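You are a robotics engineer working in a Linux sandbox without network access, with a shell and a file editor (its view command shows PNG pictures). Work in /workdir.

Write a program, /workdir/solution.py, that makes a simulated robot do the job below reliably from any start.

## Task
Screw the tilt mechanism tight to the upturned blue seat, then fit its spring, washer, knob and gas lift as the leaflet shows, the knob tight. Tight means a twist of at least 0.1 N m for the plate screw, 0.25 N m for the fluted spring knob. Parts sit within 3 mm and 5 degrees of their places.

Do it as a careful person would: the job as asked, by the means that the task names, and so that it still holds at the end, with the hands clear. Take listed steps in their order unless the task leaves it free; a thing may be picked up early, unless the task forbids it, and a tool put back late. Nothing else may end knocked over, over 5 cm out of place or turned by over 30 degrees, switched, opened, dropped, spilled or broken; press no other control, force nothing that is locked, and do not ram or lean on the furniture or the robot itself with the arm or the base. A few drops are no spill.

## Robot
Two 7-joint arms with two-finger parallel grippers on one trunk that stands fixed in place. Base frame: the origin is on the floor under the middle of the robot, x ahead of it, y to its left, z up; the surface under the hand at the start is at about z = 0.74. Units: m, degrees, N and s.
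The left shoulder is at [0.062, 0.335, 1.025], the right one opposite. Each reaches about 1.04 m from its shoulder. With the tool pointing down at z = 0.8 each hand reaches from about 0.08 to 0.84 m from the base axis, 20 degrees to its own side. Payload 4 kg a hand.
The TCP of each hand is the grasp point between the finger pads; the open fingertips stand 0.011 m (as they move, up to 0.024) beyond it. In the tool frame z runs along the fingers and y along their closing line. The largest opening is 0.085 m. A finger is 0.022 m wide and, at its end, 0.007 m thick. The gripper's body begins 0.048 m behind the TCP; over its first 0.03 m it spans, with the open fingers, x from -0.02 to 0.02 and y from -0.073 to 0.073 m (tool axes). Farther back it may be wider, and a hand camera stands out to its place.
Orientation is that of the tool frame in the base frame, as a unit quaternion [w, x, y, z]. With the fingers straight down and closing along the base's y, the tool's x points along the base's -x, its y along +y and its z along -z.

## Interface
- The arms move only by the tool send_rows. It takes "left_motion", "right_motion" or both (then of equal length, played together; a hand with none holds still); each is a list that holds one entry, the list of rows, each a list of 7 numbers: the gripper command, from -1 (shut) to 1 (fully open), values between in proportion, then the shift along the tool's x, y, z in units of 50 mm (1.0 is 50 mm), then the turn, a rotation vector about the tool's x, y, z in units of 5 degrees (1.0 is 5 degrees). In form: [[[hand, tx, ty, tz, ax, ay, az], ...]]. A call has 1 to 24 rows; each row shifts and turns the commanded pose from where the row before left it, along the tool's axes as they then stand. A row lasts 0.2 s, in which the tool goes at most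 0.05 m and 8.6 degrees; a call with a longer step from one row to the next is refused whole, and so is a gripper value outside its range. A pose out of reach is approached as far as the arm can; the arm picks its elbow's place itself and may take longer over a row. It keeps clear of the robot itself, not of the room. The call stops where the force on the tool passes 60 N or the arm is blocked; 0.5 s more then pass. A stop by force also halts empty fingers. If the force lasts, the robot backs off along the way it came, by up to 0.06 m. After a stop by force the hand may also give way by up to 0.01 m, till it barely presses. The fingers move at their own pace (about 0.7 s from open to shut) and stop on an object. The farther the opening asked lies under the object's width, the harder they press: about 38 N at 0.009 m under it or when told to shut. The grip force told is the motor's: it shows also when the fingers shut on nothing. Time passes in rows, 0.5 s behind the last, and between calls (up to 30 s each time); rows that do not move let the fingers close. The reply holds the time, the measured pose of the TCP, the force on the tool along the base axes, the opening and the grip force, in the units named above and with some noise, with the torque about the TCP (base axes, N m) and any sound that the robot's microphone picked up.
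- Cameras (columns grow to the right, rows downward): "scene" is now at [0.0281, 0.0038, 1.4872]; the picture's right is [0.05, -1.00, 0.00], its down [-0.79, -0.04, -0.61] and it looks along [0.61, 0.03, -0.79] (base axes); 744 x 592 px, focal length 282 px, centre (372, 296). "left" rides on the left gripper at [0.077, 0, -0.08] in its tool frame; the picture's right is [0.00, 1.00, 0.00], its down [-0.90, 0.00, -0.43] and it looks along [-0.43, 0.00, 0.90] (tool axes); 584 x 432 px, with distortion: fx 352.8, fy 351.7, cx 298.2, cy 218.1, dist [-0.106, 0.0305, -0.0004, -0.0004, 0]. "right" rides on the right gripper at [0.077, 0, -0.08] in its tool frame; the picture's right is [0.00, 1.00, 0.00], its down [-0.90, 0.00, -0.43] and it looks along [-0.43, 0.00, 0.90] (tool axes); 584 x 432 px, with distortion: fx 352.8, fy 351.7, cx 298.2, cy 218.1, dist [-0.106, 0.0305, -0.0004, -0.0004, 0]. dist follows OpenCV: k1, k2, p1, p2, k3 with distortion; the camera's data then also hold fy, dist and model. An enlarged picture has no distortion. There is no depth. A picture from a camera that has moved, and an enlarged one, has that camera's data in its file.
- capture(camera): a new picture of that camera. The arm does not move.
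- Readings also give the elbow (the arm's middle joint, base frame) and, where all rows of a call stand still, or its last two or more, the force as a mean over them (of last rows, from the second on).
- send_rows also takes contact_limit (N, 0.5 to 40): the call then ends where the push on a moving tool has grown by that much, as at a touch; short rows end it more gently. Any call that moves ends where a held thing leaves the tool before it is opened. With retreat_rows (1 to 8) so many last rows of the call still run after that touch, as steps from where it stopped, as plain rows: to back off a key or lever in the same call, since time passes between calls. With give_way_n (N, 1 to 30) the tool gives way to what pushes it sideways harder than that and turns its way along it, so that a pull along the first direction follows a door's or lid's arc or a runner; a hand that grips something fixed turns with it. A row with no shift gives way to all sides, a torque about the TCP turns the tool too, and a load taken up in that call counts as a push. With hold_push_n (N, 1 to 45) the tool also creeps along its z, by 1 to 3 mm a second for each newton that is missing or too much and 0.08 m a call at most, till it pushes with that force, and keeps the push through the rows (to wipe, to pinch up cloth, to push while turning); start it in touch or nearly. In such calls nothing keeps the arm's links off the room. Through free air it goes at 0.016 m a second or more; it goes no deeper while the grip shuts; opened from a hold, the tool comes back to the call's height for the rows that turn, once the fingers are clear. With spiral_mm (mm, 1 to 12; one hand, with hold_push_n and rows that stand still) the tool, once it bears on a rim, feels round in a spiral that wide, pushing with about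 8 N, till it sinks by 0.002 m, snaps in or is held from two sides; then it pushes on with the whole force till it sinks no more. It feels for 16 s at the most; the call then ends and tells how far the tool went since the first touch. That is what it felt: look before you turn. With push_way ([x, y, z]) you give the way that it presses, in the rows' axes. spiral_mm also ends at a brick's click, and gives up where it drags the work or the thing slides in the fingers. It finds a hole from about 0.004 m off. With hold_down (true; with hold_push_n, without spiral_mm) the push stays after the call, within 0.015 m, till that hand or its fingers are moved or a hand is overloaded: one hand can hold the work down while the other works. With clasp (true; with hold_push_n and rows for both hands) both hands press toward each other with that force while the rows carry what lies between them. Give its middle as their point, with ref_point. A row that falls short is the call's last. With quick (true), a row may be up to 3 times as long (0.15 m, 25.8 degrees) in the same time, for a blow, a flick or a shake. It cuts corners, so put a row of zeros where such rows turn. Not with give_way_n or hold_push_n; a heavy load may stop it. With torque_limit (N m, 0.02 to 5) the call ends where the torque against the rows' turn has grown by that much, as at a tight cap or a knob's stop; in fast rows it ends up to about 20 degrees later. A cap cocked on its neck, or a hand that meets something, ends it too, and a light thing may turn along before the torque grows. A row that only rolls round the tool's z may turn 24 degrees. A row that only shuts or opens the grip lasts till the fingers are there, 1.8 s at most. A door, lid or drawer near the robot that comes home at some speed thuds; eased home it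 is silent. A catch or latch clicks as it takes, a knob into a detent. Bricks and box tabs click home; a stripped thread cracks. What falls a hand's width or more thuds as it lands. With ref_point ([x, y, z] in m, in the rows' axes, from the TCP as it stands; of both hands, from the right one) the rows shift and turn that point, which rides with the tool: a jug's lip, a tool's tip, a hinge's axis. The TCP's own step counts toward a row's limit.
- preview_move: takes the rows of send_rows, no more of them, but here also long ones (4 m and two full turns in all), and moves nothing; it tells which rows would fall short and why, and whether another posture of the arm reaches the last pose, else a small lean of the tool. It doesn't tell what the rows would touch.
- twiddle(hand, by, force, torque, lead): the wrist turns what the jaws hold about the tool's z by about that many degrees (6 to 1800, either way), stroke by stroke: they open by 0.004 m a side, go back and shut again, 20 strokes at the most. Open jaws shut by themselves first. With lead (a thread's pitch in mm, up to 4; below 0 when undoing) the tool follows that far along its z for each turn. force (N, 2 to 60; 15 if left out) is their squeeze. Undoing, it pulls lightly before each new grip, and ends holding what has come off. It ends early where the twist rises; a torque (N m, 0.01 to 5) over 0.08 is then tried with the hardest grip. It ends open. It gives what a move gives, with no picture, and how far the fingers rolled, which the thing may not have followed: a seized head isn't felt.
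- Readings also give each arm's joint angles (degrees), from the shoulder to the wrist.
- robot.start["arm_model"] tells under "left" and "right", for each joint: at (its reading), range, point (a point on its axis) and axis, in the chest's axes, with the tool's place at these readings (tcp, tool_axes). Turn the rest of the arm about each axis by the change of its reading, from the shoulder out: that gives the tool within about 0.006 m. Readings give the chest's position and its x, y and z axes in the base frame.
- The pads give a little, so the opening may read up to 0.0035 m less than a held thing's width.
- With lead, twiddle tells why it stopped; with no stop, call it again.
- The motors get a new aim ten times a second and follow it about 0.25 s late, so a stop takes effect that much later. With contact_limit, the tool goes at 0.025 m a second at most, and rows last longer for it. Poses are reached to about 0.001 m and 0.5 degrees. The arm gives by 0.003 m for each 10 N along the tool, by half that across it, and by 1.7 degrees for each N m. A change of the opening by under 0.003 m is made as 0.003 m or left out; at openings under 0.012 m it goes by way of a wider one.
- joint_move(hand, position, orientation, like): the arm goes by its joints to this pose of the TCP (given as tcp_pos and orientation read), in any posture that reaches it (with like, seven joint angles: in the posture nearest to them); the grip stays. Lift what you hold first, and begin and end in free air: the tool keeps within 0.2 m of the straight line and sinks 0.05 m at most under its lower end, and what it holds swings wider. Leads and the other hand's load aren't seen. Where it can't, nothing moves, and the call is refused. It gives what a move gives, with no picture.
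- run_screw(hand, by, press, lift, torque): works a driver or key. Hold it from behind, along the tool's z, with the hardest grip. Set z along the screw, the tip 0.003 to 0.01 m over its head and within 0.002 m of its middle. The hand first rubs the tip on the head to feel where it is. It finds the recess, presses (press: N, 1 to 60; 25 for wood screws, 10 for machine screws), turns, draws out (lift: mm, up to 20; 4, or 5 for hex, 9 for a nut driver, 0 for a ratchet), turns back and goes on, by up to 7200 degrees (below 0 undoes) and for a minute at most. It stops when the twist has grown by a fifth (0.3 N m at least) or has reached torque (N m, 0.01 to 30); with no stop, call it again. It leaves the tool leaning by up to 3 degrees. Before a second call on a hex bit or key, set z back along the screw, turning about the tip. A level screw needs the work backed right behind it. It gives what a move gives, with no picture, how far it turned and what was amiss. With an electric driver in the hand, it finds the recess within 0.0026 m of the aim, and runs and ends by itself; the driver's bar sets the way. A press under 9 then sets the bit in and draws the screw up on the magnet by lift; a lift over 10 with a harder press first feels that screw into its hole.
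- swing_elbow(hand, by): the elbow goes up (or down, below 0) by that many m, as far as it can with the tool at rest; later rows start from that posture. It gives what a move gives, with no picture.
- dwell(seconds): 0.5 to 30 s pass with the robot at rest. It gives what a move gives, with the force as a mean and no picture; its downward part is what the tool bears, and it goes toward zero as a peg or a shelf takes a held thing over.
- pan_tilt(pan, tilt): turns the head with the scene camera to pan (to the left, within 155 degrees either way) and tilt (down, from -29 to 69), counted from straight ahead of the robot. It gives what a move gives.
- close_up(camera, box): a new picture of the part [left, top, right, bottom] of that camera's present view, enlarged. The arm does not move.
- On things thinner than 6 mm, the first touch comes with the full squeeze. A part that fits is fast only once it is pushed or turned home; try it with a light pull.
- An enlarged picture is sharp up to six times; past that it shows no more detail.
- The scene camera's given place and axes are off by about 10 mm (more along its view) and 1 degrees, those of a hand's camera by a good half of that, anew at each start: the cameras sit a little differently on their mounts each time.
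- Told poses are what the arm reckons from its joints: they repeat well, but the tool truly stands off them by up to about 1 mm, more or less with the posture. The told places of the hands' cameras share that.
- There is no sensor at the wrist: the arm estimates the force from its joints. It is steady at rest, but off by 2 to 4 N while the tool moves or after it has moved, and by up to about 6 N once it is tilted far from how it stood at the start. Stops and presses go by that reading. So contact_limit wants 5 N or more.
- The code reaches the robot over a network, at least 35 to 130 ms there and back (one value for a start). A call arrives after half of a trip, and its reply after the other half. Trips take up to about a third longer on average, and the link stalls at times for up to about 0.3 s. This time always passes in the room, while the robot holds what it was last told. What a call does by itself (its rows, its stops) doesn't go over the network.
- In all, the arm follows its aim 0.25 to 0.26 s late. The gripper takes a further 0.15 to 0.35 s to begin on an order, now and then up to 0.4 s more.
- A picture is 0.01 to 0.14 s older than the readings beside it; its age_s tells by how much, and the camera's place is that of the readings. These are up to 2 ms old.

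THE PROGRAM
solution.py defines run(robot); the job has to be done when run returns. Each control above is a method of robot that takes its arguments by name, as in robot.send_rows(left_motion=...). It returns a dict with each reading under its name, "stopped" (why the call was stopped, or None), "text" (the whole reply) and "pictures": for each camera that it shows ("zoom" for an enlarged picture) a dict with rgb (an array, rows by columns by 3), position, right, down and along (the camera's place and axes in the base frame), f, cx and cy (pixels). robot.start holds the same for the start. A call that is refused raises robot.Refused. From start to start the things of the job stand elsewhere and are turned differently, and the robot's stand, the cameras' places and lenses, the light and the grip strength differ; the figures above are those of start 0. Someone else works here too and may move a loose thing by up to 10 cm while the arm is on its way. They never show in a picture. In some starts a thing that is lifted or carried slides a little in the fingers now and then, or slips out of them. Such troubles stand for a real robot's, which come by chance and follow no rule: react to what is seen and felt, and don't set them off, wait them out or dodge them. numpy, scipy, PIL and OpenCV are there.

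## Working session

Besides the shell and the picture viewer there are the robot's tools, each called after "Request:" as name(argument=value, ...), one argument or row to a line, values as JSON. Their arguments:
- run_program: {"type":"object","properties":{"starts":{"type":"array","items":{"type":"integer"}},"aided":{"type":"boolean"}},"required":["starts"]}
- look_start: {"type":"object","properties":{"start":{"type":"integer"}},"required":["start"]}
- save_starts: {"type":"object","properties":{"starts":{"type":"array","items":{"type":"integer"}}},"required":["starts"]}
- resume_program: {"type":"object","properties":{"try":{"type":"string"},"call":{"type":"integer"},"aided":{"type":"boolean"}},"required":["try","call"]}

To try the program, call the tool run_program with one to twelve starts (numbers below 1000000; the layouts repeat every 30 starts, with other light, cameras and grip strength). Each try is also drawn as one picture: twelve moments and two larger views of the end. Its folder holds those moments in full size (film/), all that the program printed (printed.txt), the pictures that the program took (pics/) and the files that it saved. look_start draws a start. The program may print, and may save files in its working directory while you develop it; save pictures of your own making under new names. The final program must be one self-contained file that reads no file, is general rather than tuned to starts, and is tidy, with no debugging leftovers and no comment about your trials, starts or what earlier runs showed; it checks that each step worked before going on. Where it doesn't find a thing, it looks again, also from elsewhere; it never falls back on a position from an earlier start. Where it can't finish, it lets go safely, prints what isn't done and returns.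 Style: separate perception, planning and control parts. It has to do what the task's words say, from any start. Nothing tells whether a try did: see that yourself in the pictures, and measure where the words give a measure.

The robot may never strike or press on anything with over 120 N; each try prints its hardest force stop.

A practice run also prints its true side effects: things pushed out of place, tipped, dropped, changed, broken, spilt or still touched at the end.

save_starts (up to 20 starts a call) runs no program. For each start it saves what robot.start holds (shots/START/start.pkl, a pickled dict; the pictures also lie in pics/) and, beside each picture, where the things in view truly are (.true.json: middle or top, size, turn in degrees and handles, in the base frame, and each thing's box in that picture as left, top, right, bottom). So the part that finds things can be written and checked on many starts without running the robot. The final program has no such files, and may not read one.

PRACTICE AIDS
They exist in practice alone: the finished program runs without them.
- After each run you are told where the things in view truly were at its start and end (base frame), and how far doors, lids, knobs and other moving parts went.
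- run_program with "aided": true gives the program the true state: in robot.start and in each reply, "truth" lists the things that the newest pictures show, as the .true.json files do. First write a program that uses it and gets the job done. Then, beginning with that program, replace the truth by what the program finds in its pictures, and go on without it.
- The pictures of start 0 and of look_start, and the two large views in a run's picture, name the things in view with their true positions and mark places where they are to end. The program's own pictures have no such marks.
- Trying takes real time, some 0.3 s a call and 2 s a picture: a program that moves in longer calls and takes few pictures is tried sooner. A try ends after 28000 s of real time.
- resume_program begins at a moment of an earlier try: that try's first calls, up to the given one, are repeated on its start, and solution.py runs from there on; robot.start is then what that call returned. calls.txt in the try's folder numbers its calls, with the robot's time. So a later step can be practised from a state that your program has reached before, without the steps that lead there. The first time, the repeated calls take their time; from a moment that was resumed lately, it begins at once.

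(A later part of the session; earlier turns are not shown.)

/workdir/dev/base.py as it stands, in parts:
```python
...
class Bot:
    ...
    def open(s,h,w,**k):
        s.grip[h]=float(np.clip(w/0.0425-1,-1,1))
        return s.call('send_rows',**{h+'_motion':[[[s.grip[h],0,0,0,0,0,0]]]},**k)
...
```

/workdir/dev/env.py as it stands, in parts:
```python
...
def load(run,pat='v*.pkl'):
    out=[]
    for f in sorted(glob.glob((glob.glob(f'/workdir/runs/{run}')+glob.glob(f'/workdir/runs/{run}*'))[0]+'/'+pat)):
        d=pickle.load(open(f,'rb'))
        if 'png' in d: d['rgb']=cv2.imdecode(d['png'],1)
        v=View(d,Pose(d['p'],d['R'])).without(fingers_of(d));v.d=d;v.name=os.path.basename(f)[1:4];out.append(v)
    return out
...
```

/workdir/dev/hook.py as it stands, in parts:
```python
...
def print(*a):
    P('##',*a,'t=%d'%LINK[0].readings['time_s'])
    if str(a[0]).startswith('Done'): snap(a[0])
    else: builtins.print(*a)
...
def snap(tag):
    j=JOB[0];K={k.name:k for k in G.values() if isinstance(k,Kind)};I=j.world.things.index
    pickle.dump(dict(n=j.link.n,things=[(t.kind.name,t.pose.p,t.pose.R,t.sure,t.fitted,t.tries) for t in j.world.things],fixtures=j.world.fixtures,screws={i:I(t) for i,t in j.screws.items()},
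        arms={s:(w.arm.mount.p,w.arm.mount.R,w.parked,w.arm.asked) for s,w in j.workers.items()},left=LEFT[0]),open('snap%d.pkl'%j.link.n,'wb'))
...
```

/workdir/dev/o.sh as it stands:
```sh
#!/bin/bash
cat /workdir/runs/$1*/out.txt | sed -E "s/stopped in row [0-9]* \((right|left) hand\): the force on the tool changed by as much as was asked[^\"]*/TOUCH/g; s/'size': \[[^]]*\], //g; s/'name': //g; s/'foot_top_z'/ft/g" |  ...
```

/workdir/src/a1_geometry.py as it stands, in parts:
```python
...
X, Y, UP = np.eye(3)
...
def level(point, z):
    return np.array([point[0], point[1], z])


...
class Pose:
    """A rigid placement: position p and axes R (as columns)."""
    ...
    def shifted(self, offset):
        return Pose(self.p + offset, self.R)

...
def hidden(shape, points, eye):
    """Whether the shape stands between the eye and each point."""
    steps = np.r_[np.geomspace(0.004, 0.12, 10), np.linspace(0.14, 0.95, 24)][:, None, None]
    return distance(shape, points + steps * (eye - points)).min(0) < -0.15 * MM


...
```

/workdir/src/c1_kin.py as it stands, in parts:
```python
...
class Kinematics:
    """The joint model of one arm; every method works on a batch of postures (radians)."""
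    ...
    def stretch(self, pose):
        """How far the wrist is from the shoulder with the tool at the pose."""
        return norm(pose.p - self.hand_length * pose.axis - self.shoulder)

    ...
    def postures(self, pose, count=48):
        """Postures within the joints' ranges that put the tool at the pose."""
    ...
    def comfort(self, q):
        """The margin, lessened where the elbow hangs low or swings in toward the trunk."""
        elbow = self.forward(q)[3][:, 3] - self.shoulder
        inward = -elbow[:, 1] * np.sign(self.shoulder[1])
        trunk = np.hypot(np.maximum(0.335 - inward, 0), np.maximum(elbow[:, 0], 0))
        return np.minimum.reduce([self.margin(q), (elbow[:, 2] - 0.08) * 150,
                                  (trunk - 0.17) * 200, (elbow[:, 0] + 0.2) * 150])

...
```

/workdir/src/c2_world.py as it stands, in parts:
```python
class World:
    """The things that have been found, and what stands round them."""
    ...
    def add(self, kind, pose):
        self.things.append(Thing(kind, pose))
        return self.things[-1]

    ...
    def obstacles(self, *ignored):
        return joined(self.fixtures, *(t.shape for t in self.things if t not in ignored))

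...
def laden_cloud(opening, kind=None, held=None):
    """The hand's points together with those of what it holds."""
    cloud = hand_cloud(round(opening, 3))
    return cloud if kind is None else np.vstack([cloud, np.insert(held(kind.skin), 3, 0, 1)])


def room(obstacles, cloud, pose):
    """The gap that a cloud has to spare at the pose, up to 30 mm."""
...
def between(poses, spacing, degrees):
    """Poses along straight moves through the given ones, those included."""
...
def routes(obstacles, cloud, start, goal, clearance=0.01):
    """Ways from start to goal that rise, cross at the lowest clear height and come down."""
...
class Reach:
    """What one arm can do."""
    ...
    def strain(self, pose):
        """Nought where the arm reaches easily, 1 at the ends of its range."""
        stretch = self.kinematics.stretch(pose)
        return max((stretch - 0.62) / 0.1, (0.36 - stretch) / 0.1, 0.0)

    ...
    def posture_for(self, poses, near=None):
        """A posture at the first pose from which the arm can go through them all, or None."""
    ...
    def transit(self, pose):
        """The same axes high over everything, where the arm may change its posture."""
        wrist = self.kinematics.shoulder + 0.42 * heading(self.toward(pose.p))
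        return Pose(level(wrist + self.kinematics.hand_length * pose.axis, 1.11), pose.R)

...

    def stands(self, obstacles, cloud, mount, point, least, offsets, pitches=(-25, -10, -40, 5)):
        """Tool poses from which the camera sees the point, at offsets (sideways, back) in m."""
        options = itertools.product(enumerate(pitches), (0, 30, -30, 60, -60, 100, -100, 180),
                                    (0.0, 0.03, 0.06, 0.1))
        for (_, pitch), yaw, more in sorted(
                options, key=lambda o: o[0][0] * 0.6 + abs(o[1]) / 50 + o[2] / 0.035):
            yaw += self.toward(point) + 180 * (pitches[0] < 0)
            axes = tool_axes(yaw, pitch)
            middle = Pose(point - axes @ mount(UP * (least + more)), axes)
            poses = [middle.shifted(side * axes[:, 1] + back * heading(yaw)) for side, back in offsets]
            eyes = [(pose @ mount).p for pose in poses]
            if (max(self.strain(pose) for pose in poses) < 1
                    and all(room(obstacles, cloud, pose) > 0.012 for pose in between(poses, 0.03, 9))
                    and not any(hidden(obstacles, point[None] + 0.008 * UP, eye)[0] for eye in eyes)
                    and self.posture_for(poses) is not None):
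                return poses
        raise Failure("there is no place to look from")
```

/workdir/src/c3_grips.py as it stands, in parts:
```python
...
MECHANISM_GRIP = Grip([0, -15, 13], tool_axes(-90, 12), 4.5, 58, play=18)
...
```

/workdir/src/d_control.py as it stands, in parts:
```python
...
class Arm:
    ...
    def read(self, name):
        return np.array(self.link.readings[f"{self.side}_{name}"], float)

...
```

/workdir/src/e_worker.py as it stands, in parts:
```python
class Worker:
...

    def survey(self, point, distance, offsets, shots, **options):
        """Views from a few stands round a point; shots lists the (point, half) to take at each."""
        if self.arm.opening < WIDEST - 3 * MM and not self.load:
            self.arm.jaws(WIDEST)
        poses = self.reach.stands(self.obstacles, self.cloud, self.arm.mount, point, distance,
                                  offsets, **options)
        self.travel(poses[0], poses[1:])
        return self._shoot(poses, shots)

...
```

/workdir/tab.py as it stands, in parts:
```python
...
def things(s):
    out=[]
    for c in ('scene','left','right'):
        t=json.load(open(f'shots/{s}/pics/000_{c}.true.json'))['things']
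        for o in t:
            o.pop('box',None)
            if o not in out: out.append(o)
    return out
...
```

```bash
cd /workdir && cat src/f_job.py; cat dev/hook.py
```

```text
# ======================================================================================
# The job
# ======================================================================================

BOARD_TOP, SEAT_TOP = TABLE + 0.009, TABLE + 0.055
LOOSE_PARTS = {SCREW: 4, SPRING: 1, WASHER: 1, KNOB: 1}
# For each kind, the least score by colour worth a closer look, and the least evidence of edges.
CONVINCING = {SCREW: (0.3, 0.36), SPRING: (0.3, 0.45), WASHER: (0.2, 0.55), KNOB: (0.4, 0.45)}
# Heights in the mechanism's frame at which the feet of the parts come to rest on the stud.
ON_STUD = {SPRING: 0.028, WASHER: 0.0695, KNOB: 0.0835}
SCREW_LOOSE, SCREW_TIGHT, KNOB_TIGHT, LIFT_HOME = -0.012, -0.017, 0.076, 0.028


class Job:
    """The steps of the leaflet, each of which checks its own result."""

    def __init__(self, robot):
        self.link, self.world = Link(robot), World()
        self.workers = {side: Worker(Arm(self.link, side, robot.start["arm_model"][side]), self.world)
                        for side in ("left", "right")}
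        self.reaches = {side: worker.reach for side, worker in self.workers.items()}
        self.seat = self.mechanism = self.board = self.driver = self.lift = None
        self.screws, self.driven, self.last_seen = {}, set(), {}

    def use(self, side):
        """That arm's worker, with the other arm out of the way."""
        for other, worker in self.workers.items():
            if other != side:
                worker.park()
        return self.workers[side]

    def nearest(self, point):
        def effort(worker):
            return norm(point - worker.arm.kinematics.shoulder) + 0.1 * worker.parked
        return self.use(min(self.workers.values(), key=effort).arm.side)

    def insist(self, step, *arguments, times=5):
        """Does a step, and does it again after each mishap."""
        for left in reversed(range(times)):
            try:
                return step(*arguments)
            except Failure as failure:
                print(f"Mishap: {failure}.")
                for worker in self.workers.values():
                    worker.recover()
                if not left:
                    raise

    # ---- Getting to know the table ----

    def get_ready(self):
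        for worker in self.workers.values():
            calibrated = worker.arm.calibrate()
            worker.arm.jaws(WIDEST)
            worker.park()
            if not (calibrated or worker.arm.calibrate()):
                raise Failure(f"the {worker.arm.side} camera does not show the fingers")

    def look_round(self):
        view = self.link.overview(np.array(lattice((0.42, 0.95), (-0.6, 0.68), (TABLE, 1.0))))
        self.world.things.clear()

        def spot(kind, centre, half_y, yaws=(0,)):
            places = grid(centre, 0.24, half_y, 0.006)
            pose, score = likely_poses([view], kind, places, [turn(UP, yaw) for yaw in yaws])[0]
            if score < 0.35:
                raise Failure(f"the {kind.name} is not to be seen")
            return self.world.add(kind, pose)

        self.seat = spot(SEAT, np.array([0.68, 0.05, SEAT_TOP]), 0.4)
        left, right = (level(self.seat.pose.p + side * 0.4 * Y, BOARD_TOP) for side in (1, -1))
        self.mechanism = spot(MECHANISM, left, 0.24, range(-30, 31, 10))
        self.lift = spot(GAS_LIFT, left, 0.24)
        self.board = spot(PARTS_BOARD, right, 0.24, (-8, 0, 8))
        self.driver = spot(DRIVER, right - 0.003 * UP, 0.24)

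    def locate(self, side, thing, distance, yaw, outline=None, **options):
        """Finds one of the large things from above or in front, and again if it was far off."""
        kind, worker = thing.kind, self.use(side)
        for half in (0.07, 0.07, 0.13, 0.07):
            views = worker.survey(thing.middle, distance, [(0.05, 0.02), (-0.05, 0.02)], [()], **options)
            pose, merit = find_level(views, kind, thing.pose, half, yaw, outline)
            if merit > 0.42:
                shift, thing.pose = norm(pose.p - thing.pose.p), pose
                if shift < 0.05:
                    thing.sure = True
                    return
            else:
                distance += 0.04
        raise Failure(f"the {kind.name} was not found")

    def locate_standing(self, side, thing):
        holder = 0.066 if thing.kind is DRIVER else 0.042
        self.locate(side, thing, 0.28, 10 * (thing.kind is DRIVER), above(thing.kind, holder),
                    pitches=(40, 30, 20))

    def map_table(self):
        rough = self.seat.pose.p
        self.locate("left", self.seat, 0.35, 10)
        for thing in self.world.things[1:]:
            thing.pose = thing.pose.shifted(self.seat.pose.p - rough)
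        self.locate_standing("left", self.lift)
        self.locate("left", self.mechanism, 0.33, 20)
        self.locate_standing("right", self.driver)
        self.locate("right", self.board, 0.3, 15)
        for thing in (self.seat, self.lift, self.mechanism, self.driver):
            self.world.surround(thing)

    # ---- The small parts ----

    def loose(self, kind):
        return [thing for thing in self.world.all(kind) if not thing.fitted]

    def examine(self, kind, point, slack=0.008):
        """Looks closely for a small thing near a point and notes it in the world."""
        size = kind.radius + slack
        spread = 0.04 + kind.radius
        views = self.nearest(point).survey(
            point, 0.13 + 2.5 * kind.radius, [(spread, -0.01), (0, spread), (-spread, -0.01)],
            [(point, size + 0.014)])
        floor = self.world.ground(point + np.array(circle(size + 0.005, 0))).min()
        pose, merit = find_round(views, kind, point, [slack, slack, 0.012], floor)
        known = [norm(pose(kind.middle) - thing.middle) for thing in self.world.all(kind)]
        if merit > CONVINCING[kind][1] and min(known, default=1.0) > 0.005:
            self.world.add(kind, pose).sure = True

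    def search(self, wanted, near, farthest):
        """Scans the table outward from a point till all that is wanted has been found."""
        stands = grid(near, 0.42, 1.1, 0.14).reshape(-1, 3)
        local = self.seat.pose.inverse()(stands)
        stands = stands[(np.abs(local[:, 0] + 0.04) < 0.2) & (np.abs(local[:, 1] + 0.05) < 0.6)]
        tried = {kind: [] for kind in wanted}
        for stand in sorted(stands[norm(stands - near) < farthest], key=lambda s: norm(s - near)):
            if all(len(self.loose(kind)) >= count for kind, count in wanted.items()):
                return
            stand[2] = min(self.world.ground(stand), SEAT_TOP)
            tiles = [(stand + [x, y, 0], 0.056) for x, y, _ in lattice((-0.045, 0.045), (-0.06, 0.06), [0])]
            try:
                views = self.nearest(stand).survey(stand + 0.02 * UP, 0.23, [(0, 0.015)], tiles)
            except Failure:
                continue
            places = grid(stand, 0.09, 0.12, 0.003)
            places[..., 2] = self.world.ground(places)
            for kind in sorted(wanted, key=lambda kind: -kind.radius):
                for point in self.sightings(views, kind, places):
                    others = joined(*(t.shape for t in self.world.things if t.kind in LOOSE_PARTS))
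                    if (len(self.loose(kind)) < wanted[kind] and distance(others, point) > 0.004
                            and all(norm(point - other) > 0.008 for other in tried[kind])):
                        tried[kind].append(point)
                        self.examine(kind, point)

    @staticmethod
    def sightings(views, kind, places):
        lowered = places - (kind is SCREW) * 0.007 * UP
        found = likely_poses(views, kind, lowered, [np.eye(3)], 3 * LOOSE_PARTS[kind])
        return [pose(kind.middle) for pose, score in found if score > CONVINCING[kind][0]]

    def at_hand(self, kind):
        """The loose things of a kind, looked for anew where they may have moved."""
        for thing in self.loose(kind):
            if not thing.sure:
                self.world.things.remove(thing)
                self.last_seen[kind], before = thing.middle, self.loose(kind)
                self.examine(kind, level(thing.middle, self.world.ground(thing.middle) + kind.width / 2))
                if self.loose(kind) == before:
                    self.search({kind: len(before) + 1}, self.last_seen[kind], 0.22)
                for found in self.loose(kind)[len(before):]:
                    found.tries = thing.tries
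        if not self.loose(kind):
            self.search({kind: 1}, self.last_seen.get(kind, self.board.pose.p), 1.2)
        if not self.loose(kind):
            raise Failure(f"no {kind.name} was found")
        return self.loose(kind)

    def pick(self, worker, plan):
        """Takes a small thing as planned, after a last look whether it is still there."""
        thing, hover = plan.thing, plan.take.shifted(0.035 * UP)
        worker.arm.jaws(max(plan.grip.opening, 0.04))
        worker.travel(hover, plan.path)
        view = worker.arm.look(thing.middle, thing.kind.radius + 0.015)
        pose, merit = find_near([view], thing.kind.outline, thing.pose, [3, 3, 0.5], 0.8)
        if thing.tries % 3 == 0 and (merit < 0.2 or norm(pose.p - thing.pose.p) > 3.5 * MM):
            thing.sure = False
            thing.tries += 1
            raise Failure(f"the {thing.kind.name} is not where it was")
        worker.take(thing, plan.grip, plan.take)
        worker.arm.shift(0.02 * UP, pace=0.25)

    def fetch(self, kind, goal, rise):
        """Has one of the arms hold a thing ready for the goal; returns its worker and its plan."""
        for _ in range(8):
            side, plan, final = plan_fitting(self.reaches, self.world, self.at_hand(kind), goal, rise)
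            worker = self.use(side)
            self.pick(worker, plan)
            if final:
                return worker, plan
            worker.set_down(plan.leave)
        raise Failure(f"the {kind.name} does not come to lie well")

    def fit_into(self, worker, tool, mouth, radius, outline, depth, enough):
        """Brings the load's foot into, or over, something of the mechanism whose mouth is given."""
        mechanism = self.mechanism.pose
        hover = tool.shifted((mechanism(mouth)[2] + 0.014 - (tool @ worker.held).p[2]) * UP)
        for hops in (worker.HOPS[:1], worker.HOPS[:7], worker.HOPS):
            views = worker.glimpse(mechanism(mouth), radius, hover, [tool])
            pose, merit = find_near(views, outline, mechanism, [5, 5, 1.6], 0.8)
            target = (pose if merit > 0.3 else mechanism)(mouth)
            worker.check_load()
            goal = worker.tool_for(target - enough * UP)
            if room(worker.obstacles, laden_cloud(worker.grip.width), goal) < -2 * MM:
                raise Failure(f"the {worker.load.kind.name} has turned in the fingers")
            worker.travel(worker.tool_for(target + 0.012 * UP), [goal])
            if worker.insert(target, depth, enough, hops):
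                return
        raise Failure(f"the {worker.load.kind.name} does not go in")

    # ---- The mechanism ----

    def measure(self, thing, outline):
        """Measures the seat or the mechanism, always from the same place over its holes."""
        worker, grip = self.use("left"), MECHANISM_GRIP
        worker.arm.jaws(WIDEST)
        pose = thing.pose
        worker.travel(pose @ grip.tool.shifted([0, 0.04, 0.12]), [pose @ grip.tool])
        views = [worker.arm.look(pose(hole), 0.035) for hole in HOLES]
        for half in (0.012, 0.003):
            poses = [pose.turned(turn(UP, a), pose.p) for a in np.linspace(-350, 350, 13) * half]
            pose = try_poses(views, outline, poses, box_offsets([half, half, 0], MM), MM)[0]
        pose, share = fit_pose(views, outline, pose, [3, 3, 2, 0.3, 0.3, 1], [2, 1, 0.6, 0.4])
        thing.sure = share > 0.5
        if not thing.sure:
            raise Failure(f"the {thing.kind.name} is not where it was")
        thing.pose = pose.levelled()

    def mount_mechanism(self):
        worker, grip, mechanism, seat = self.use("left"), MECHANISM_GRIP, self.mechanism, self.seat
        if not mechanism.sure:
            mechanism.pose.p[2] = max(BOARD_TOP, height_at(seat.shape, mechanism.pose.p))
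            self.locate("left", mechanism, 0.33, 40)
        if not seat.fitted:
            self.measure(seat, SEAT.outline)
        for tolerance in (0.5, 0.5, 0.5, 0.6, 0.8, 1.0):
            self.measure(mechanism, MECHANISM.outline)
            if norm((mechanism.pose(HOLES) - seat.pose(HOLES))[:, :2]).max() < tolerance * MM:
                mechanism.pose.p[2] = seat.pose.p[2] = SEAT_TOP
                return
            take, leave = mechanism.pose @ grip.tool, seat.pose @ grip.tool
            worker.travel(take.shifted(0.09 * UP), [take, leave.shifted(0.03 * UP), leave])
            worker.take(mechanism, grip, take)
            worker.held = worker.arm.pose.inverse() @ mechanism.pose
            seat.fitted = True
            worker.arm.shift(0.012 * UP, pace=0.15, within=5 * MM)
            worker.set_down(seat.pose @ worker.held.inverse())
            mechanism.pose = mechanism.pose.levelled()
        raise Failure("the mechanism's holes do not meet the seat's")

    # ---- The screws ----

    def screw_height(self, index):
        """How high the tip of the screw in a hole is, in the mechanism's frame; None if empty."""
        foot = Pose(self.mechanism.pose(HOLES[index] + (SCREW_LOOSE + SCREW_TIGHT) / 2 * UP))
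        head = foot(SCREW.length * UP)
        views = self.nearest(head).survey(head, 0.15, [(0.045, 0), (-0.045, 0)], [(head, 0.025)])
        pose, merit = find_near(views, head_edges, foot, [4, 4, 7], 0.7)
        return pose.p[2] - self.mechanism.pose.p[2] if merit > 0.4 else None

    def place_screw(self, index):
        hole = HOLES[index]
        worker, plan = self.fetch(SCREW, Pose(self.mechanism.pose(hole - 0.004 * UP)), 0.022)
        self.fit_into(worker, plan.leave, hole + PLATE_THICKNESS * UP, 0.005,
                      lambda eye: hole_edges(eye, hole), 0.013, 0.0055)
        worker.release()
        height = self.screw_height(index)
        if height is None or height > SCREW_LOOSE + 0.006:
            raise Failure("the screw does not stand in its hole")
        plan.thing.pose = Pose(self.mechanism.pose(hole + SCREW_LOOSE * UP))
        plan.thing.fitted, self.screws[index] = True, plan.thing

    def take_standing(self, side, thing, grip, turns):
        """Takes the driver or the gas lift from the side and draws it out of its holder."""
        worker = self.use(side)
        self.locate_standing(side, thing)
        poses = [thing.pose @ Pose(R=turn(UP, a)) for a in turns]
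        tool = plan_turn(worker.reach, self.world.obstacles(thing), grip, thing.pose, 0.08, poses)
        worker.arm.jaws(grip.opening)
        before = tool.shifted(-0.07 * unit(level(tool.axis, 0)))
        worker.travel(before, [tool, tool.shifted(0.1 * UP)])
        outline = above(thing.kind, 0.066)
        pose, merit = find_near([worker.arm.look()], outline, thing.pose, [5, 5, 0.5], 1.5)
        if merit < 0.3:
            raise Failure(f"the {thing.kind.name} is not where it was")
        worker.take(thing, grip, tool.shifted(pose.p - thing.pose.p))
        worker.arm.shift(0.08 * UP, pace=0.25, within=5 * MM)
        return worker

    def drive_screw(self, index):
        worker, screw = self.workers["right"], self.screws[index]
        if not worker.holding:
            self.take_standing("right", self.driver, DRIVER_GRIP, [0])
        head = screw.pose(SCREW.length * UP)
        tool = plan_turn(worker.reach, worker.obstacles, DRIVER_GRIP, Pose(head), 0.03)
        for hop in worker.HOPS[:1] + worker.HOPS[:7]:
            views = worker.glimpse(head, 0.006, tool.shifted(0.016 * UP), [tool])
            pose, merit = find_near(views, head_edges, screw.pose, [5, 5, 4], 0.7)
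            aim = (pose if merit > 0.3 else screw.pose)(SCREW.length * UP) + hop
            worker.check_load()
            worker.travel(worker.tool_for(aim + 0.012 * UP))
            worker.arm.move(worker.tool_for(aim + 0.003 * UP), pace=0.25, within=0.3 * MM)
            worker.arm.feel(-0.014 * UP, 5, 0.006)
            clicked = any("click" in worker.arm.press(10, 2)["text"] for _ in range(7))
            worker.arm.shift(0.022 * UP, pace=0.25, within=8 * MM)
            if clicked:
                screw.pose = Pose(self.mechanism.pose(HOLES[index] + SCREW_TIGHT * UP))
                return
        raise Failure("the driver does not tighten the screw")

    def return_driver(self):
        worker = self.workers["right"]
        if worker.holding:
            worker.travel(worker.source.shifted(0.085 * UP), [worker.source])
            worker.check_load()
            home = (worker.source @ DRIVER_GRIP.tool.inverse()).p
            if not worker.insert(home + 0.064 * UP, 0.067, 0.055, worker.HOPS):
                raise Failure("the driver does not go back into its block")
            worker.release()

    def fasten_mechanism(self):
        for index in (0, 2, 1, 3):
            self.insist(self.place_screw, index, times=8)
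        for index in (0, 3, 1, 2):
            self.insist(self.drive_screw, index, times=3)
        self.insist(self.return_driver, times=2)

    # ---- Spring, washer, knob and gas lift ----

    def put_on_stud(self, kind):
        goal = Pose(self.mechanism.pose(level(STUD_TOP, ON_STUD[kind])))
        depth = STUD_TOP[2] - ON_STUD[kind]
        worker, plan = self.fetch(kind, goal, depth + 0.014)
        self.fit_into(worker, plan.leave, STUD_TOP, 0.004, stud_edges, depth + 0.004, depth - 0.005)
        worker.release()
        plan.thing.pose, plan.thing.fitted = goal, True

    def tighten_knob(self):
        knob = self.world.all(KNOB)[0]
        side, grip, stroke = plan_stroke(self.reaches, self.world.obstacles(knob), knob.pose.p)
        worker = self.use(side)
        arm = worker.arm
        arm.jaws(grip.opening)
        views = worker.glimpse(knob.pose(KNOB.length * UP), 0.012, stroke[0].shifted(0.035 * UP), stroke)
        pose, merit = find_near(views, KNOB.outline, knob.pose, [4, 4, 6], 1.0)
        stroke = [tool.shifted(pose.p - knob.pose.p) for tool in stroke]
        worker.travel(stroke[0].shifted(0.035 * UP), stroke)
        worker.grip, turned = grip, 0
        while turned < 3600:
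            sunk = min(turned / 360 * 1.25 * MM, ON_STUD[KNOB] - KNOB_TIGHT)
            poses = [tool.shifted(-sunk * UP) for tool in stroke]
            arm.move(poses[0], pace=0.4, within=0.5 * MM)
            arm.jaws(grip.width - 0.012)
            arm.send(arm.rows(poses[1:], 0.8) + [arm.row()] * 3)
            torque = arm.read("wrist_torque")[2]
            turned += 30 * (len(poses) - 1)
            arm.jaws(grip.opening)
            if abs(torque) > 0.6:
                return worker.release()
            arm.move(*poses[::-1], pace=1.0)
        raise Failure("the knob does not come tight")

    def fit_lift(self):
        worker = self.take_standing("left", self.lift, LIFT_GRIP, range(-45, 46, 15))
        goal = Pose(self.mechanism.pose(level(SOCKET_TOP, LIFT_HOME)))
        tool = plan_turn(worker.reach, worker.obstacles, LIFT_GRIP, goal, 0.05)
        self.fit_into(worker, tool, SOCKET_TOP, 0.016, socket_edges, 0.033, 0.022)
        worker.arm.press(25, 2)
        worker.release()
        self.lift.fitted = True

    def steps(self):
        insist = self.insist
        return [
            ("finding the parts", lambda: [insist(step, times=3) for step in (
                self.get_ready, self.look_round, self.map_table)]),
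            ("putting the mechanism on the seat", lambda: insist(self.mount_mechanism)),
            ("finding the small parts", lambda: insist(self.search, LOOSE_PARTS, self.board.pose.p, 0.3)),
            ("screwing the mechanism tight", self.fasten_mechanism),
            ("fitting the spring", lambda: insist(self.put_on_stud, SPRING)),
            ("fitting the washer", lambda: insist(self.put_on_stud, WASHER)),
            ("fitting the knob", lambda: insist(self.put_on_stud, KNOB)),
            ("tightening the knob", lambda: insist(self.tighten_knob, times=3)),
            ("fitting the gas lift", lambda: insist(self.fit_lift))]

    def stand_clear(self):
        for worker in self.workers.values():
            for action in (worker.recover, worker.park):
                try:
                    action()
                except Failure as failure:
                    print(f"While drawing back: {failure}.")


def run(robot):
    job = Job(robot)
    steps = job.steps()
    try:
        while steps:
            steps[0][1]()
            print(f"Done: {steps.pop(0)[0]}.")
    except Failure as failure:
        print(f"Gave up: {failure}. Not done: {'; '.join(name for name, _ in steps)}.")
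    finally:
        job.stand_clear()

# ---------------- dev hook ----------------
import pickle,time,traceback,sys,os,builtins
np.set_printoptions(precision=4,suppress=True,linewidth=200)
OUT=open('out.txt','w');NV=[0];LINK=[None];JOB=[None];TR={}
def P(*a): builtins.print('%d'%getattr(LINK[0],'n',0),*a,file=OUT,flush=True)
def print(*a):
    P('##',*a,'t=%d'%LINK[0].readings['time_s'])
    if str(a[0]).startswith('Done'): snap(a[0])
    else: builtins.print(*a)
def mm(v): return '['+' '.join('%.1f'%x for x in np.ravel(v)*1000)+']'
def extra(o):
    return [l[:160] for l in o['text'].split('\n') if l.strip() and not l.startswith(('time_s','left_','right_','chest','head pan','left joints','right joints'))]
_call=Link.call
def call(s,control,**k):
    LINK[0]=s;s.n=getattr(s,'n',0)+1
    try: o=_call(s,control,**k)
    except Failure as e: P('  refused',str(e)[:200]);raise
    if o.get('truth'):
        s.truth=o['truth']
    if control=='preview_move':
        if 'would fall short' in str(o): P('  preview',str(o['text'])[:150].replace('\n',' '))
    elif control not in('close_up','capture'):
        e=[x for x in extra(o) if 'heard' in x or 'stop' not in x.lower()[:12]]
        if control=='joint_move': P('  joint_move',k['hand'])
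        if (o['stopped'] and not 'contact_limit' in k) or any('heard' in x for x in e) or (o['stopped'] and 'left the' in o['stopped']): P('  ',control,str(o['stopped'])[:150],[x for x in e if 'heard' in x])
    return o
Link.call=call
NAMES={'seat':'blue task seat','tilt mechanism':'small tilt mechanism','parts board':'knob board','electric driver':'electric cross screwdriver','gas lift':'short gas lift','screw':'plate screw','spring':'tilt spring','washer':'spring washer','knob':'fluted spring knob'}
def true(name): return [t for t in getattr(LINK[0],'truth',None) or [] if t['name']==NAMES.get(name,name)]
def vs(kind,pose):
    c=pose(kind.middle+(0.04*X if kind is MECHANISM else 0));T=true(kind.name)
    if not T: return 'no truth'
    t=min(T,key=lambda t:norm(c-t['centre']));return 'err %s tilt %.0f/%s'%(mm(c-t['centre']),pose.tilt,t.get('tilt'))
def keep(view,tag,**k):
    NV[0]+=1;s=LINK[0];view.name=NV[0]
    pickle.dump(dict(png=cv2.imencode('.png',view.rgb.astype(np.uint8))[1],f=view.f,cx=view.centre[0]+.5,cy=view.centre[1]+.5,p=view.pose.p,R=view.pose.R,tag=tag,n=s.n,truth=getattr(s,'truth',None),
      readings={a:b for a,b in s.readings.items() if a not in('pictures','truth','text','arm_model')},**k),open(f'v{NV[0]:03d}.pkl','wb'))
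    return view
_look=Arm.look
def look(s,point=None,half=0.05):
    f=sys._getframe(1)
    while f.f_code.co_name in('_shoot','<listcomp>','survey','wrapped'): f=f.f_back
    return keep(_look(s,point,half),s.side[0]+' '+f.f_code.co_name,mount=(s.mount.p,s.mount.R),point=point)
Arm.look=look
def spy(owner,name,after=None,before=None):
    f=owner[name] if isinstance(owner,dict) else getattr(owner,name)
    def wrapped(*a,**k):
        if before: before(*a,**k)
        r=f(*a,**k)
        if after: after(r,*a,**k)
        return r
    if isinstance(owner,dict): owner[name]=wrapped
    else: setattr(owner,name,wrapped)
G=globals();FITS=[]
def vn(views): return 'v%d-%d'%(views[0].name,views[-1].name)
def fit(views,outline,pose,guess=None):
    for v in views: FITS.append((v.name,placed(outline(pose.inverse()(v.eye)),pose)[:,:3].astype(np.float32),guess and (guess.p,guess.R),(pose.p,pose.R)))
    pickle.dump(FITS,open('fits.pkl','wb'))
def pitch_of(t): return round(np.degrees(np.arcsin(-t.R[2,0])))
spy(G,'find_mount',lambda r,*a:P('mount',mm(r[0].p-MOUNT.p),'%.2f'%r[1]))
spy(G,'find_level',lambda r,V,k,g,h,y,o=None:(fit(V,o or k.outline,r[0],g),P('level',k.name,vn(V),mm(r[0].p),'%.1f'%r[0].yaw,'q %.2f'%r[1],vs(k,r[0]))))
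spy(G,'find_round',lambda r,V,k,m,*a:(fit(V,k.outline,r[0],Pose(m)),P('round',k.name,vn(V),mm(r[0](k.middle)),'from',mm(m-r[0](k.middle)),'q %.2f'%r[1],vs(k,r[0]))))
spy(G,'find_near',lambda r,V,o,p,*a:(fit(V,o,r[0],p),P(' near',sys._getframe(2).f_code.co_name,vn(V),mm(r[0].p-p.p),'q %.2f'%r[1])))
spy(G,'find_held',lambda r,v,k,p,pv:(fit([v],k.outline,r[0],p),P(' held',k.name,vn([v]),'foot',mm(r[0].p-p.p),'turn %.1f'%angle(r[0].axis,p.axis),'q %.2f'%r[1],vs(k,r[0]))))
spy(G,'plan_fitting',lambda r,*a:P('plan',r[0],r[1].thing.kind.name,mm(r[1].thing.middle),'final' if r[2] else 'rest','cost %.1f'%r[1].cost,pitch_of(r[1].take),pitch_of(r[1].leave),'w',mm(r[1].grip.width)))
spy(Worker,'take',lambda r,s,t,g,tool:P(' took',t.kind.name,'op',mm(s.arm.opening),'off',mm(s.arm.pose.p-tool.p),'F',s.arm.force))
spy(Worker,'lower',lambda r,s,z,*a:P('  lower to',mm(z),'foot',mm(s.foot),'F',s.arm.force))
spy(Job,'measure',lambda r,s,t,o:P('measure',t.kind.name,'v%d'%NV[0],mm(t.pose.p),'%.2f'%t.pose.yaw,vs(t.kind,t.pose)))
spy(Job,'screw_height',lambda r,s,i:P('screw',i,r and mm(r)))
spy(Job,'__init__',lambda r,s,robot:(JOB.__setitem__(0,s),LINK.__setitem__(0,s.link)))
def snap(tag):
    j=JOB[0];K={k.name:k for k in G.values() if isinstance(k,Kind)};I=j.world.things.index
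    pickle.dump(dict(n=j.link.n,things=[(t.kind.name,t.pose.p,t.pose.R,t.sure,t.fitted,t.tries) for t in j.world.things],fixtures=j.world.fixtures,screws={i:I(t) for i,t in j.screws.items()},
        arms={s:(w.arm.mount.p,w.arm.mount.R,w.parked,w.arm.asked) for s,w in j.workers.items()},left=LEFT[0]),open('snap%d.pkl'%j.link.n,'wb'))
LEFT=[None];RESUME=None
_steps=Job.steps
def steps(j):
    S=_steps(j)
    if RESUME:
        d=pickle.load(open(RESUME[0],'rb'));K={k.name:k for k in G.values() if isinstance(k,Kind)}
        for n,p,R,a,b,c in d['things']: t=j.world.add(K[n],Pose(p,R));t.sure,t.fitted,t.tries=a,b,c
        j.seat,j.mechanism,j.lift,j.board,j.driver=j.world.things[:5];j.world.fixtures=d['fixtures'];j.screws={i:j.world.things[k] for i,k in d['screws'].items()}
        for s,(p,R,pk,ask) in d['arms'].items(): w=j.workers[s];w.arm.mount=Pose(p,R);w.parked=pk;w.arm.asked=ask
        S=S[RESUME[1]:];j.link.n=d['n']
    return S[:STOP[0]]
STOP=[None];Job.steps=steps
_run=run
def run(robot):
    try: _run(robot)
    except Exception: P(traceback.format_exc());raise
```

```bash
cd /workdir && python3 - <<'E'
import re
def sub(f,a,b,n=1):
    s=open(f).read(); assert s.count(a)>=1,(f,a); open(f,'w').write(s.replace(a,b) if n==0 else s.replace(a,b,n))
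sub('src/c2_world.py','''    def stands(self, obstacles, cloud, mount, point, least, offsets, pitches=(-25, -10, -40, 5)):
        """Tool poses from which the camera sees the point, at offsets (sideways, back) in m."""
''','''    def stands(self, obstacles, screens, cloud, mount, point, least, offsets, pitches):
        """Tool poses from which the camera sees the point, at offsets (sideways, back) in m."""
''')
sub('src/c2_world.py','hidden(obstacles, point[None] + 0.008 * UP, eye)','hidden(screens, point[None] + 0.008 * UP, eye)')
sub('src/e_worker.py','''    def survey(self, point, distance, offsets, shots, **options):''','''    def survey(self, point, distance, offsets, shots, pitches=(-25, -10, -40, 5), subject=None):''')
sub('src/e_worker.py','''        poses = self.reach.stands(self.obstacles, self.cloud, self.arm.mount, point, distance,
                                  offsets, **options)''','''        poses = self.reach.stands(self.obstacles, self.world.obstacles(self.load, subject), self.cloud,
                                  self.arm.mount, point, distance, offsets, pitches)''')
sub('src/f_job.py','''[(0.05, 0.02), (-0.05, 0.02)], [()], **options)''','''[(0.05, 0.02), (-0.05, 0.02)], [()],
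                                  subject=thing, **options)''')
E
cat > dev/sub.py <<'E'
def sub(f,a,b,n=1):
    f='/workdir/'+f
    s=open(f).read(); assert s.count(a)>=1,(f,a); open(f,'w').write(s.replace(a,b) if n==0 else s.replace(a,b,n))
E
./build.sh dev/hook.py; cat dev/env.py; cat dev/world.py; cat runs/024_start22/calls.txt | head -40
```

```text
2223 solution.py
import pickle,sys,glob,json,os,time
for _f in sorted(glob.glob('/workdir/src/[a-c]*.py')): exec(compile(open(_f).read(),_f,'exec'))
np.set_printoptions(precision=4,suppress=True,linewidth=170)
def toolpose(o,h,z=None):
    w,x,y,zz=o[h+'_orientation']; T=Pose(o[h+'_tcp_pos'],Rotation.from_quat([x,y,zz,w]).as_matrix())
    if z is not None: T=Pose(T.p,camera_pose(z).R@MOUNT.R.T)
    return T
def draw(view,outline=None,col=(255,0,0),im=None,gamma=0.6,r=1):
    if im is None: im=np.ascontiguousarray((255*(view.rgb/255.)**gamma).astype(np.uint8))
    if outline is not None:
        for u,v in view.project(np.atleast_2d(outline)[:,:3]):
            if abs(u)<5000 and abs(v)<5000: cv2.circle(im,(int(round(u*8)),int(round(v*8))),8*r,col,-1,cv2.LINE_AA,3)
    return im
def show(ims,cols=3,w=584,name='s'):
    ims=[cv2.resize(i,(w,int(i.shape[0]*w/i.shape[1])),interpolation=cv2.INTER_AREA) for i in ims];h=max(i.shape[0] for i in ims)
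    W=np.zeros((h*((len(ims)+cols-1)//cols),w*cols,3),np.uint8)
    for k,i in enumerate(ims): W[k//cols*h:k//cols*h+i.shape[0],k%cols*w:k%cols*w+w]=i if i.ndim==3 else i[...,None]
    cv2.imwrite(f'/workdir/pics/{name}.png',W[...,::-1])
def label(im,t): cv2.putText(im,str(t),(4,16),0,0.55,(255,255,0),2); return im
def load(run,pat='v*.pkl'):
    out=[]
    for f in sorted(glob.glob((glob.glob(f'/workdir/runs/{run}')+glob.glob(f'/workdir/runs/{run}*'))[0]+'/'+pat)):
        d=pickle.load(open(f,'rb'))
        if 'png' in d: d['rgb']=cv2.imdecode(d['png'],1)
        v=View(d,Pose(d['p'],d['R'])).without(fingers_of(d));v.d=d;v.name=os.path.basename(f)[1:4];out.append(v)
    return out
def sheet(V,cols=4,w=480,gamma=0.7): show([label(draw(v,gamma=gamma),v.name+' '+v.d['tag']) for v in V],cols,w)

def fingers_of(d):
    if d.get('mount') is None: return ()
    T=Pose(d['p'],d['R'])@Pose(*d['mount']).inverse();r=d['readings']
    side=min(('left','right'),key=lambda h:norm(T.p-r[h+'_tcp_pos']))
    d['tool']=T;d['side']=side;d['opening']=r[side+'_opening']
    return moved(joined(*finger_shapes(r[side+'_opening'])),T)
def truth_of(run): return pickle.load(open(f'/workdir/runs/{run}/truth.pkl','rb'))
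exec(open('/workdir/dev/p4.py').read().split("if __name__")[0])
ST=pickle.load(open('/workdir/shots/0/start.pkl','rb'))
CH=Pose(ST['chest position'],np.array(ST['chest axes']).T)
RE={s:Reach(Kinematics(ST['arm_model'][s],CH)) for s in('left','right')}
def make_world(s):
    T0=truth_of(f'022_start{s}');T=tp(T0);w=World()
    for k,p in T.items():
        t=w.add(k,p)
        if k in SURROUNDINGS: w.surround(t)
    w.all(MECHANISM)[0].pose=T[SEAT]
    f=f'/workdir/dev/cache_{s}.pkl'
    if not os.path.exists(f):
        V=load(f'022_start{s}');out=[]
        for kind,name in((SCREW,'plate screw'),(SPRING,'tilt spring'),(WASHER,'spring washer'),(KNOB,'fluted spring knob')):
            S=[v for v in V if v.d['tag']==name]
            for k,t in enumerate(T0[name]):
                c=np.array(t['centre']);p,q=find_round(S[2*k:2*k+2],kind,c+[.002,-.002,.001],[.006]*3,axes_at([t['tilt']],12) if kind is SCREW else None)
                if kind is not SCREW: print(s,name,((p(kind.middle)-c)*1000).round(1),round(p.tilt),t['tilt'],round(q,2))
                out.append((kind.name,leaning(kind,c,p.axis).p,leaning(kind,c,p.axis).R))
        pickle.dump(out,open(f,'wb'))
    K={k.name:k for k in(SCREW,SPRING,WASHER,KNOB)}
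    for n,p,R in pickle.load(open(f,'rb')): w.add(K[n],Pose(p,R))
    return w
1 0.1 s close_up
2 0.2 s close_up
3 1.3 s send_rows
4 1.4 s close_up
5 2.6 s send_rows
6 2.7 s close_up
7 5.6 s send_rows
8 5.7 s preview_move
9 6.9 s send_rows
10 12.3 s send_rows
11 14.4 s send_rows
12 14.4 s close_up
13 14.5 s close_up
14 16.1 s send_rows
15 16.2 s close_up
16 17.4 s send_rows
17 17.5 s close_up
18 20.1 s send_rows
19 20.2 s preview_move
20 21.4 s send_rows
21 26.8 s send_rows
22 28.8 s send_rows
23 29.8 s send_rows
24 29.8 s capture
25 30.0 s close_up
```

Request:
run_program(
  starts=[22],
  aided=true,
)

```text
start 22: the program ran to its end; ended at 181 s after 84 calls; force stops 0; side effects: none; picture: runs/025_start22/film.png
truly, at the start (base frame, m): blue task seat middle [0.648, 0.034, 0.767], turned -90.0 degrees; small tilt mechanism middle [0.608, 0.367, 0.798], turned -90.0 degrees; tilt spring middle [0.568, -0.231, 0.77], turned -90.0 degrees; spring washer middle [0.568, -0.351, 0.762], turned -90.0 degrees; short gas lift middle [0.753, 0.314, 0.871], turned -90.0 degrees; plate screw middle [0.503, -0.225, 0.761], turned -90.0 degrees; plate screw middle [0.542, -0.3, 0.753], turned 132.0 degrees; plate screw middle [0.647, -0.405, 0.744], turned 25.0 degrees; plate screw middle [0.503, -0.357, 0.761], turned -90.0 degrees; fluted spring knob middle [0.633, -0.291, 0.771], turned -90.0 degrees; electric cross screwdriver middle [0.756, -0.248, 0.899], turned -90.0 degrees; knob board middle [0.578, -0.291, 0.753], turned -90.0 degrees; cross screwdriver middle [0.757, -0.334, 0.841], turned -90.0 degrees; way bar (green end pushed in: it drives in; red: o middle [0.752, -0.248, 0.848], slid to 0.005 (shut -0.005, open 0.005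); electric cross screwdriver shaft middle [0.757, -0.248, 0.795], turned to -0.1 degrees (shut 0.0, open 360.0); tool block middle [0.757, -0.291, 0.775], turned -90.0 degrees
truly, at the end (base frame, m): blue task seat middle [0.648, 0.034, 0.767], turned -90.0 degrees; small tilt mechanism middle [0.608, 0.367, 0.798], turned -90.0 degrees; tilt spring middle [0.568, -0.231, 0.77], turned -90.0 degrees; spring washer middle [0.568, -0.351, 0.762], turned -90.0 degrees; short gas lift middle [0.753, 0.314, 0.871], turned -90.0 degrees; plate screw middle [0.503, -0.225, 0.761], turned -90.0 degrees; plate screw middle [0.542, -0.3, 0.753], turned 132.0 degrees; plate screw middle [0.647, -0.405, 0.744], turned 25.0 degrees; plate screw middle [0.503, -0.357, 0.761], turned -90.0 degrees; fluted spring knob middle [0.633, -0.291, 0.771], turned -90.0 degrees
truly, parts that move: way bar (green end pushed in: it drives in; red: o slides from -5 (shut) to 5 (open) mm: 5 at the start, 5 to 5 on the way, 5 at the end; electric cross screwdriver shaft turns from 0 (shut) to 360 (open) degrees: -0.1 at the start, -0.1 to -0.1 on the way, -0.1 at the end
Mishap: the left arm finds no way.
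Mishap: the left arm finds no way.
Mishap: the left arm finds no way.
Mishap: the left arm finds no way.
Mishap: the left arm finds no way.
Gave up: the left arm finds no way. Not done: putting the mechanism on the seat; finding the small parts; screwing the mechanism tight; fitting the spring; fitting the washer; fitting the knob; tightening the knob; fitting the gas lift.
```

```bash
cd /workdir && dev/o.sh 025 220; tail -25 runs/025_start22/calls.txt
```

```text
6 mount [3.3 -0.5 5.7] 0.90
17 mount [-0.1 -2.2 -1.0] 0.98
31 level seat v1-2 [646.8 32.9 795.0] 0.0 q 0.76 err [-1.2 -1.1 0.4] tilt 0/0
35   joint_move left
41 level gas lift v3-4 [752.4 313.4 749.0] 0.0 q 0.78 err [-0.6 -0.6 0.5] tilt 0/0
49 level tilt mechanism v5-6 [568.0 366.1 749.0] 0.0 q 0.76 err [-0.0 -0.9 -0.1] tilt 0/0
53   joint_move left
66 level electric driver v7-8 [755.6 -249.2 746.0] -1.3 q 0.65 err [-0.4 -1.2 -42.5] tilt 0/0
74 level parts board v9-10 [577.9 -290.8 749.0] -0.0 q 0.79 err [-0.1 0.2 0.5] tilt 0/0
74 ## Done: finding the parts. t=164
79 ## Mishap: the left arm finds no way. t=177
80 ## Mishap: the left arm finds no way. t=178
81 ## Mishap: the left arm finds no way. t=179
82 ## Mishap: the left arm finds no way. t=180
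83 ## Mishap: the left arm finds no way. t=181
83 ## Gave up: the left arm finds no way. Not done: putting the mechanism on the seat; finding the small parts; screwing the mechanism tight; fitting the spring; fitting the washer; fitting the knob; tightening the knob;
60 127.3 s send_rows
61 129.3 s send_rows
62 131.1 s send_rows
63 132.1 s send_rows
64 132.2 s close_up
65 140.8 s send_rows
66 140.9 s close_up
67 147.7 s preview_move
68 147.8 s preview_move
69 153.2 s send_rows
70 155.2 s send_rows
71 156.1 s send_rows
72 156.2 s close_up
73 164.5 s send_rows
74 164.6 s close_up
75 172.2 s preview_move
76 174.0 s send_rows
77 176.0 s send_rows
78 177.0 s send_rows
79 177.8 s send_rows
80 178.6 s send_rows
81 179.5 s send_rows
82 180.4 s send_rows
83 181.3 s send_rows
84 181.4 s preview_move
```

```bash
cd /workdir && cat > dev/snap.py <<'E'
exec(open('/workdir/dev/env.py').read())
def from_snap(f):
    import glob
    d=pickle.load(open(glob.glob('/workdir/runs/'+f)[0],'rb'));K={k.name:k for k in globals().values() if isinstance(k,Kind)};w=World()
    for n,p,R,a,b,c in d['things']: t=w.add(K[n],Pose(p,R));t.sure,t.fitted,t.tries=a,b,c
    w.fixtures=d['fixtures'];return w,d
ST=pickle.load(open('/workdir/shots/0/start.pkl','rb'))
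CH=Pose(ST['chest position'],np.array(ST['chest axes']).T)
RE={s:Reach(Kinematics(ST['arm_model'][s],CH)) for s in('left','right')}
E
cat > /tmp/t.py <<'E'
exec(open('/workdir/dev/snap.py').read())
w,d=from_snap('025*/snap74.pkl')
seat=w.things[0].pose;g=MECHANISM_GRIP
goal=seat@g.tool.shifted([0,.04,.12]);R=RE['left']
print(goal.p,goal.R,R.strain(goal),room(w.obstacles(),laden_cloud(.085),goal),room(w.obstacles(),laden_cloud(.085),seat@g.tool))
print(R.posture_for([goal]),R.posture_for([goal,seat@g.tool]))
high=R.transit(goal);print(high.p,R.posture_for([high]))
for r in routes(w.obstacles(),laden_cloud(.085),high,goal): print([p.p for p in r],R.posture_for([high,*r]))
m=w.things[1].pose;goal=m@g.tool.shifted([0,.04,.12]);print(goal.p,R.strain(goal),R.posture_for([goal,m@g.tool]),room(w.obstacles(),laden_cloud(.085),goal))
E
python3 /tmp/t.py; grep -n "tool_axes\|yaw\|pitch" dev/e_mech*.py dev/*.py | grep -i "mech" | head
```

```text
[0.6468 0.061  0.9428] [[-0.0003  1.      0.0001]
 [ 0.9781  0.0003 -0.2079]
 [-0.2079  0.     -0.9781]] 0.3939244919657925 0.03 0.01506246067583561
[ 0.4976  0.8519  0.4084  0.9377 -0.5186  1.3719 -1.6995] [ 0.3329  0.8387 -0.0008  0.9261 -0.2039  1.3127 -1.8587]
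[0.4423 0.0925 1.11  ] [-0.1587  0.3655 -0.869   1.357   0.1128  1.4121 -2.24  ]
[array([0.4423, 0.0925, 1.11  ]), array([0.6468, 0.061 , 1.11  ]), array([0.6468, 0.061 , 0.9428])] None
[0.568  0.3942 0.8968] 0.0 [-0.0338  0.6612  0.3659  1.4709 -0.4604  1.1577 -1.0239] 0.03
dev/e3.py:28:    P(true('small tilt mechanism'));P('S',S.p.tolist(),S.yaw)
dev/p4.py:11:    for kind,z,yaws in ((SEAT,.795,[0]),(MECHANISM,.749,range(-30,31,10)),(PARTS_BOARD,.749,[-8,0,8]),(DRIVER,.746,[0]),(GAS_LIFT,.749,[0])):
dev/p5.py:16:    for kind,tag,yaw in ((SEAT,'seat',10),(MECHANISM,'mech',20),(PARTS_BOARD,'survey',15),(DRIVER,'driver',10),(GAS_LIFT,'lift',0)):grep: dev/e_mech*.py: No such file or directory
```

```bash
cd /workdir && cat >> /tmp/t.py <<'E'
K=R.kinematics
goal=seat@g.tool.shifted([0,.04,.12]);high=R.transit(goal)
for p in between([high,Pose(level(goal.p,1.11),goal.R),goal],0.05,10):
    q=K.postures(p);print(p.p,round(K.stretch(p),3),len(q),np.sort(K.comfort(q))[::-1][:4] if len(q) else None)
E
python3 /tmp/t.py | tail -12
```

```text
[array([0.4423, 0.0925, 1.11  ]), array([0.6468, 0.061 , 1.11  ]), array([0.6468, 0.061 , 0.9428])] None
[0.568  0.3942 0.8968] 0.0 [-0.0338  0.6612  0.3659  1.4709 -0.4604  1.1577 -1.0239] 0.03
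[0.4423 0.0925 1.11  ] 0.572 38 [36.2742 36.197  36.1891 36.093 ]
[0.4832 0.0862 1.11  ] 0.602 40 [33.3028 33.2685 33.1163 32.9951]
[0.5241 0.0799 1.11  ] 0.633 42 [30.1741 30.0048 29.8926 28.731 ]
[0.565  0.0736 1.11  ] 0.665 42 [25.7008 25.6777 25.5017 24.8728]
[0.6059 0.0673 1.11  ] 0.698 41 [19.1423 19.1289 19.1139 18.5099]
[0.6468 0.061  1.11  ] 0.733 42 [3.6517 3.0897 3.0594 3.0546]
[0.6468 0.061  1.0682] 0.711 45 [15.9935 15.9684 15.8219 15.7383]
[0.6468 0.061  1.0264] 0.692 45 [23.2474 23.2143 23.1645 23.1019]
[0.6468 0.061  0.9846] 0.675 45 [28.2199 28.2084 28.1983 28.1613]
[0.6468 0.061  0.9428] 0.659 45 [30.1833 30.0162 30.0075 29.815 ]
```

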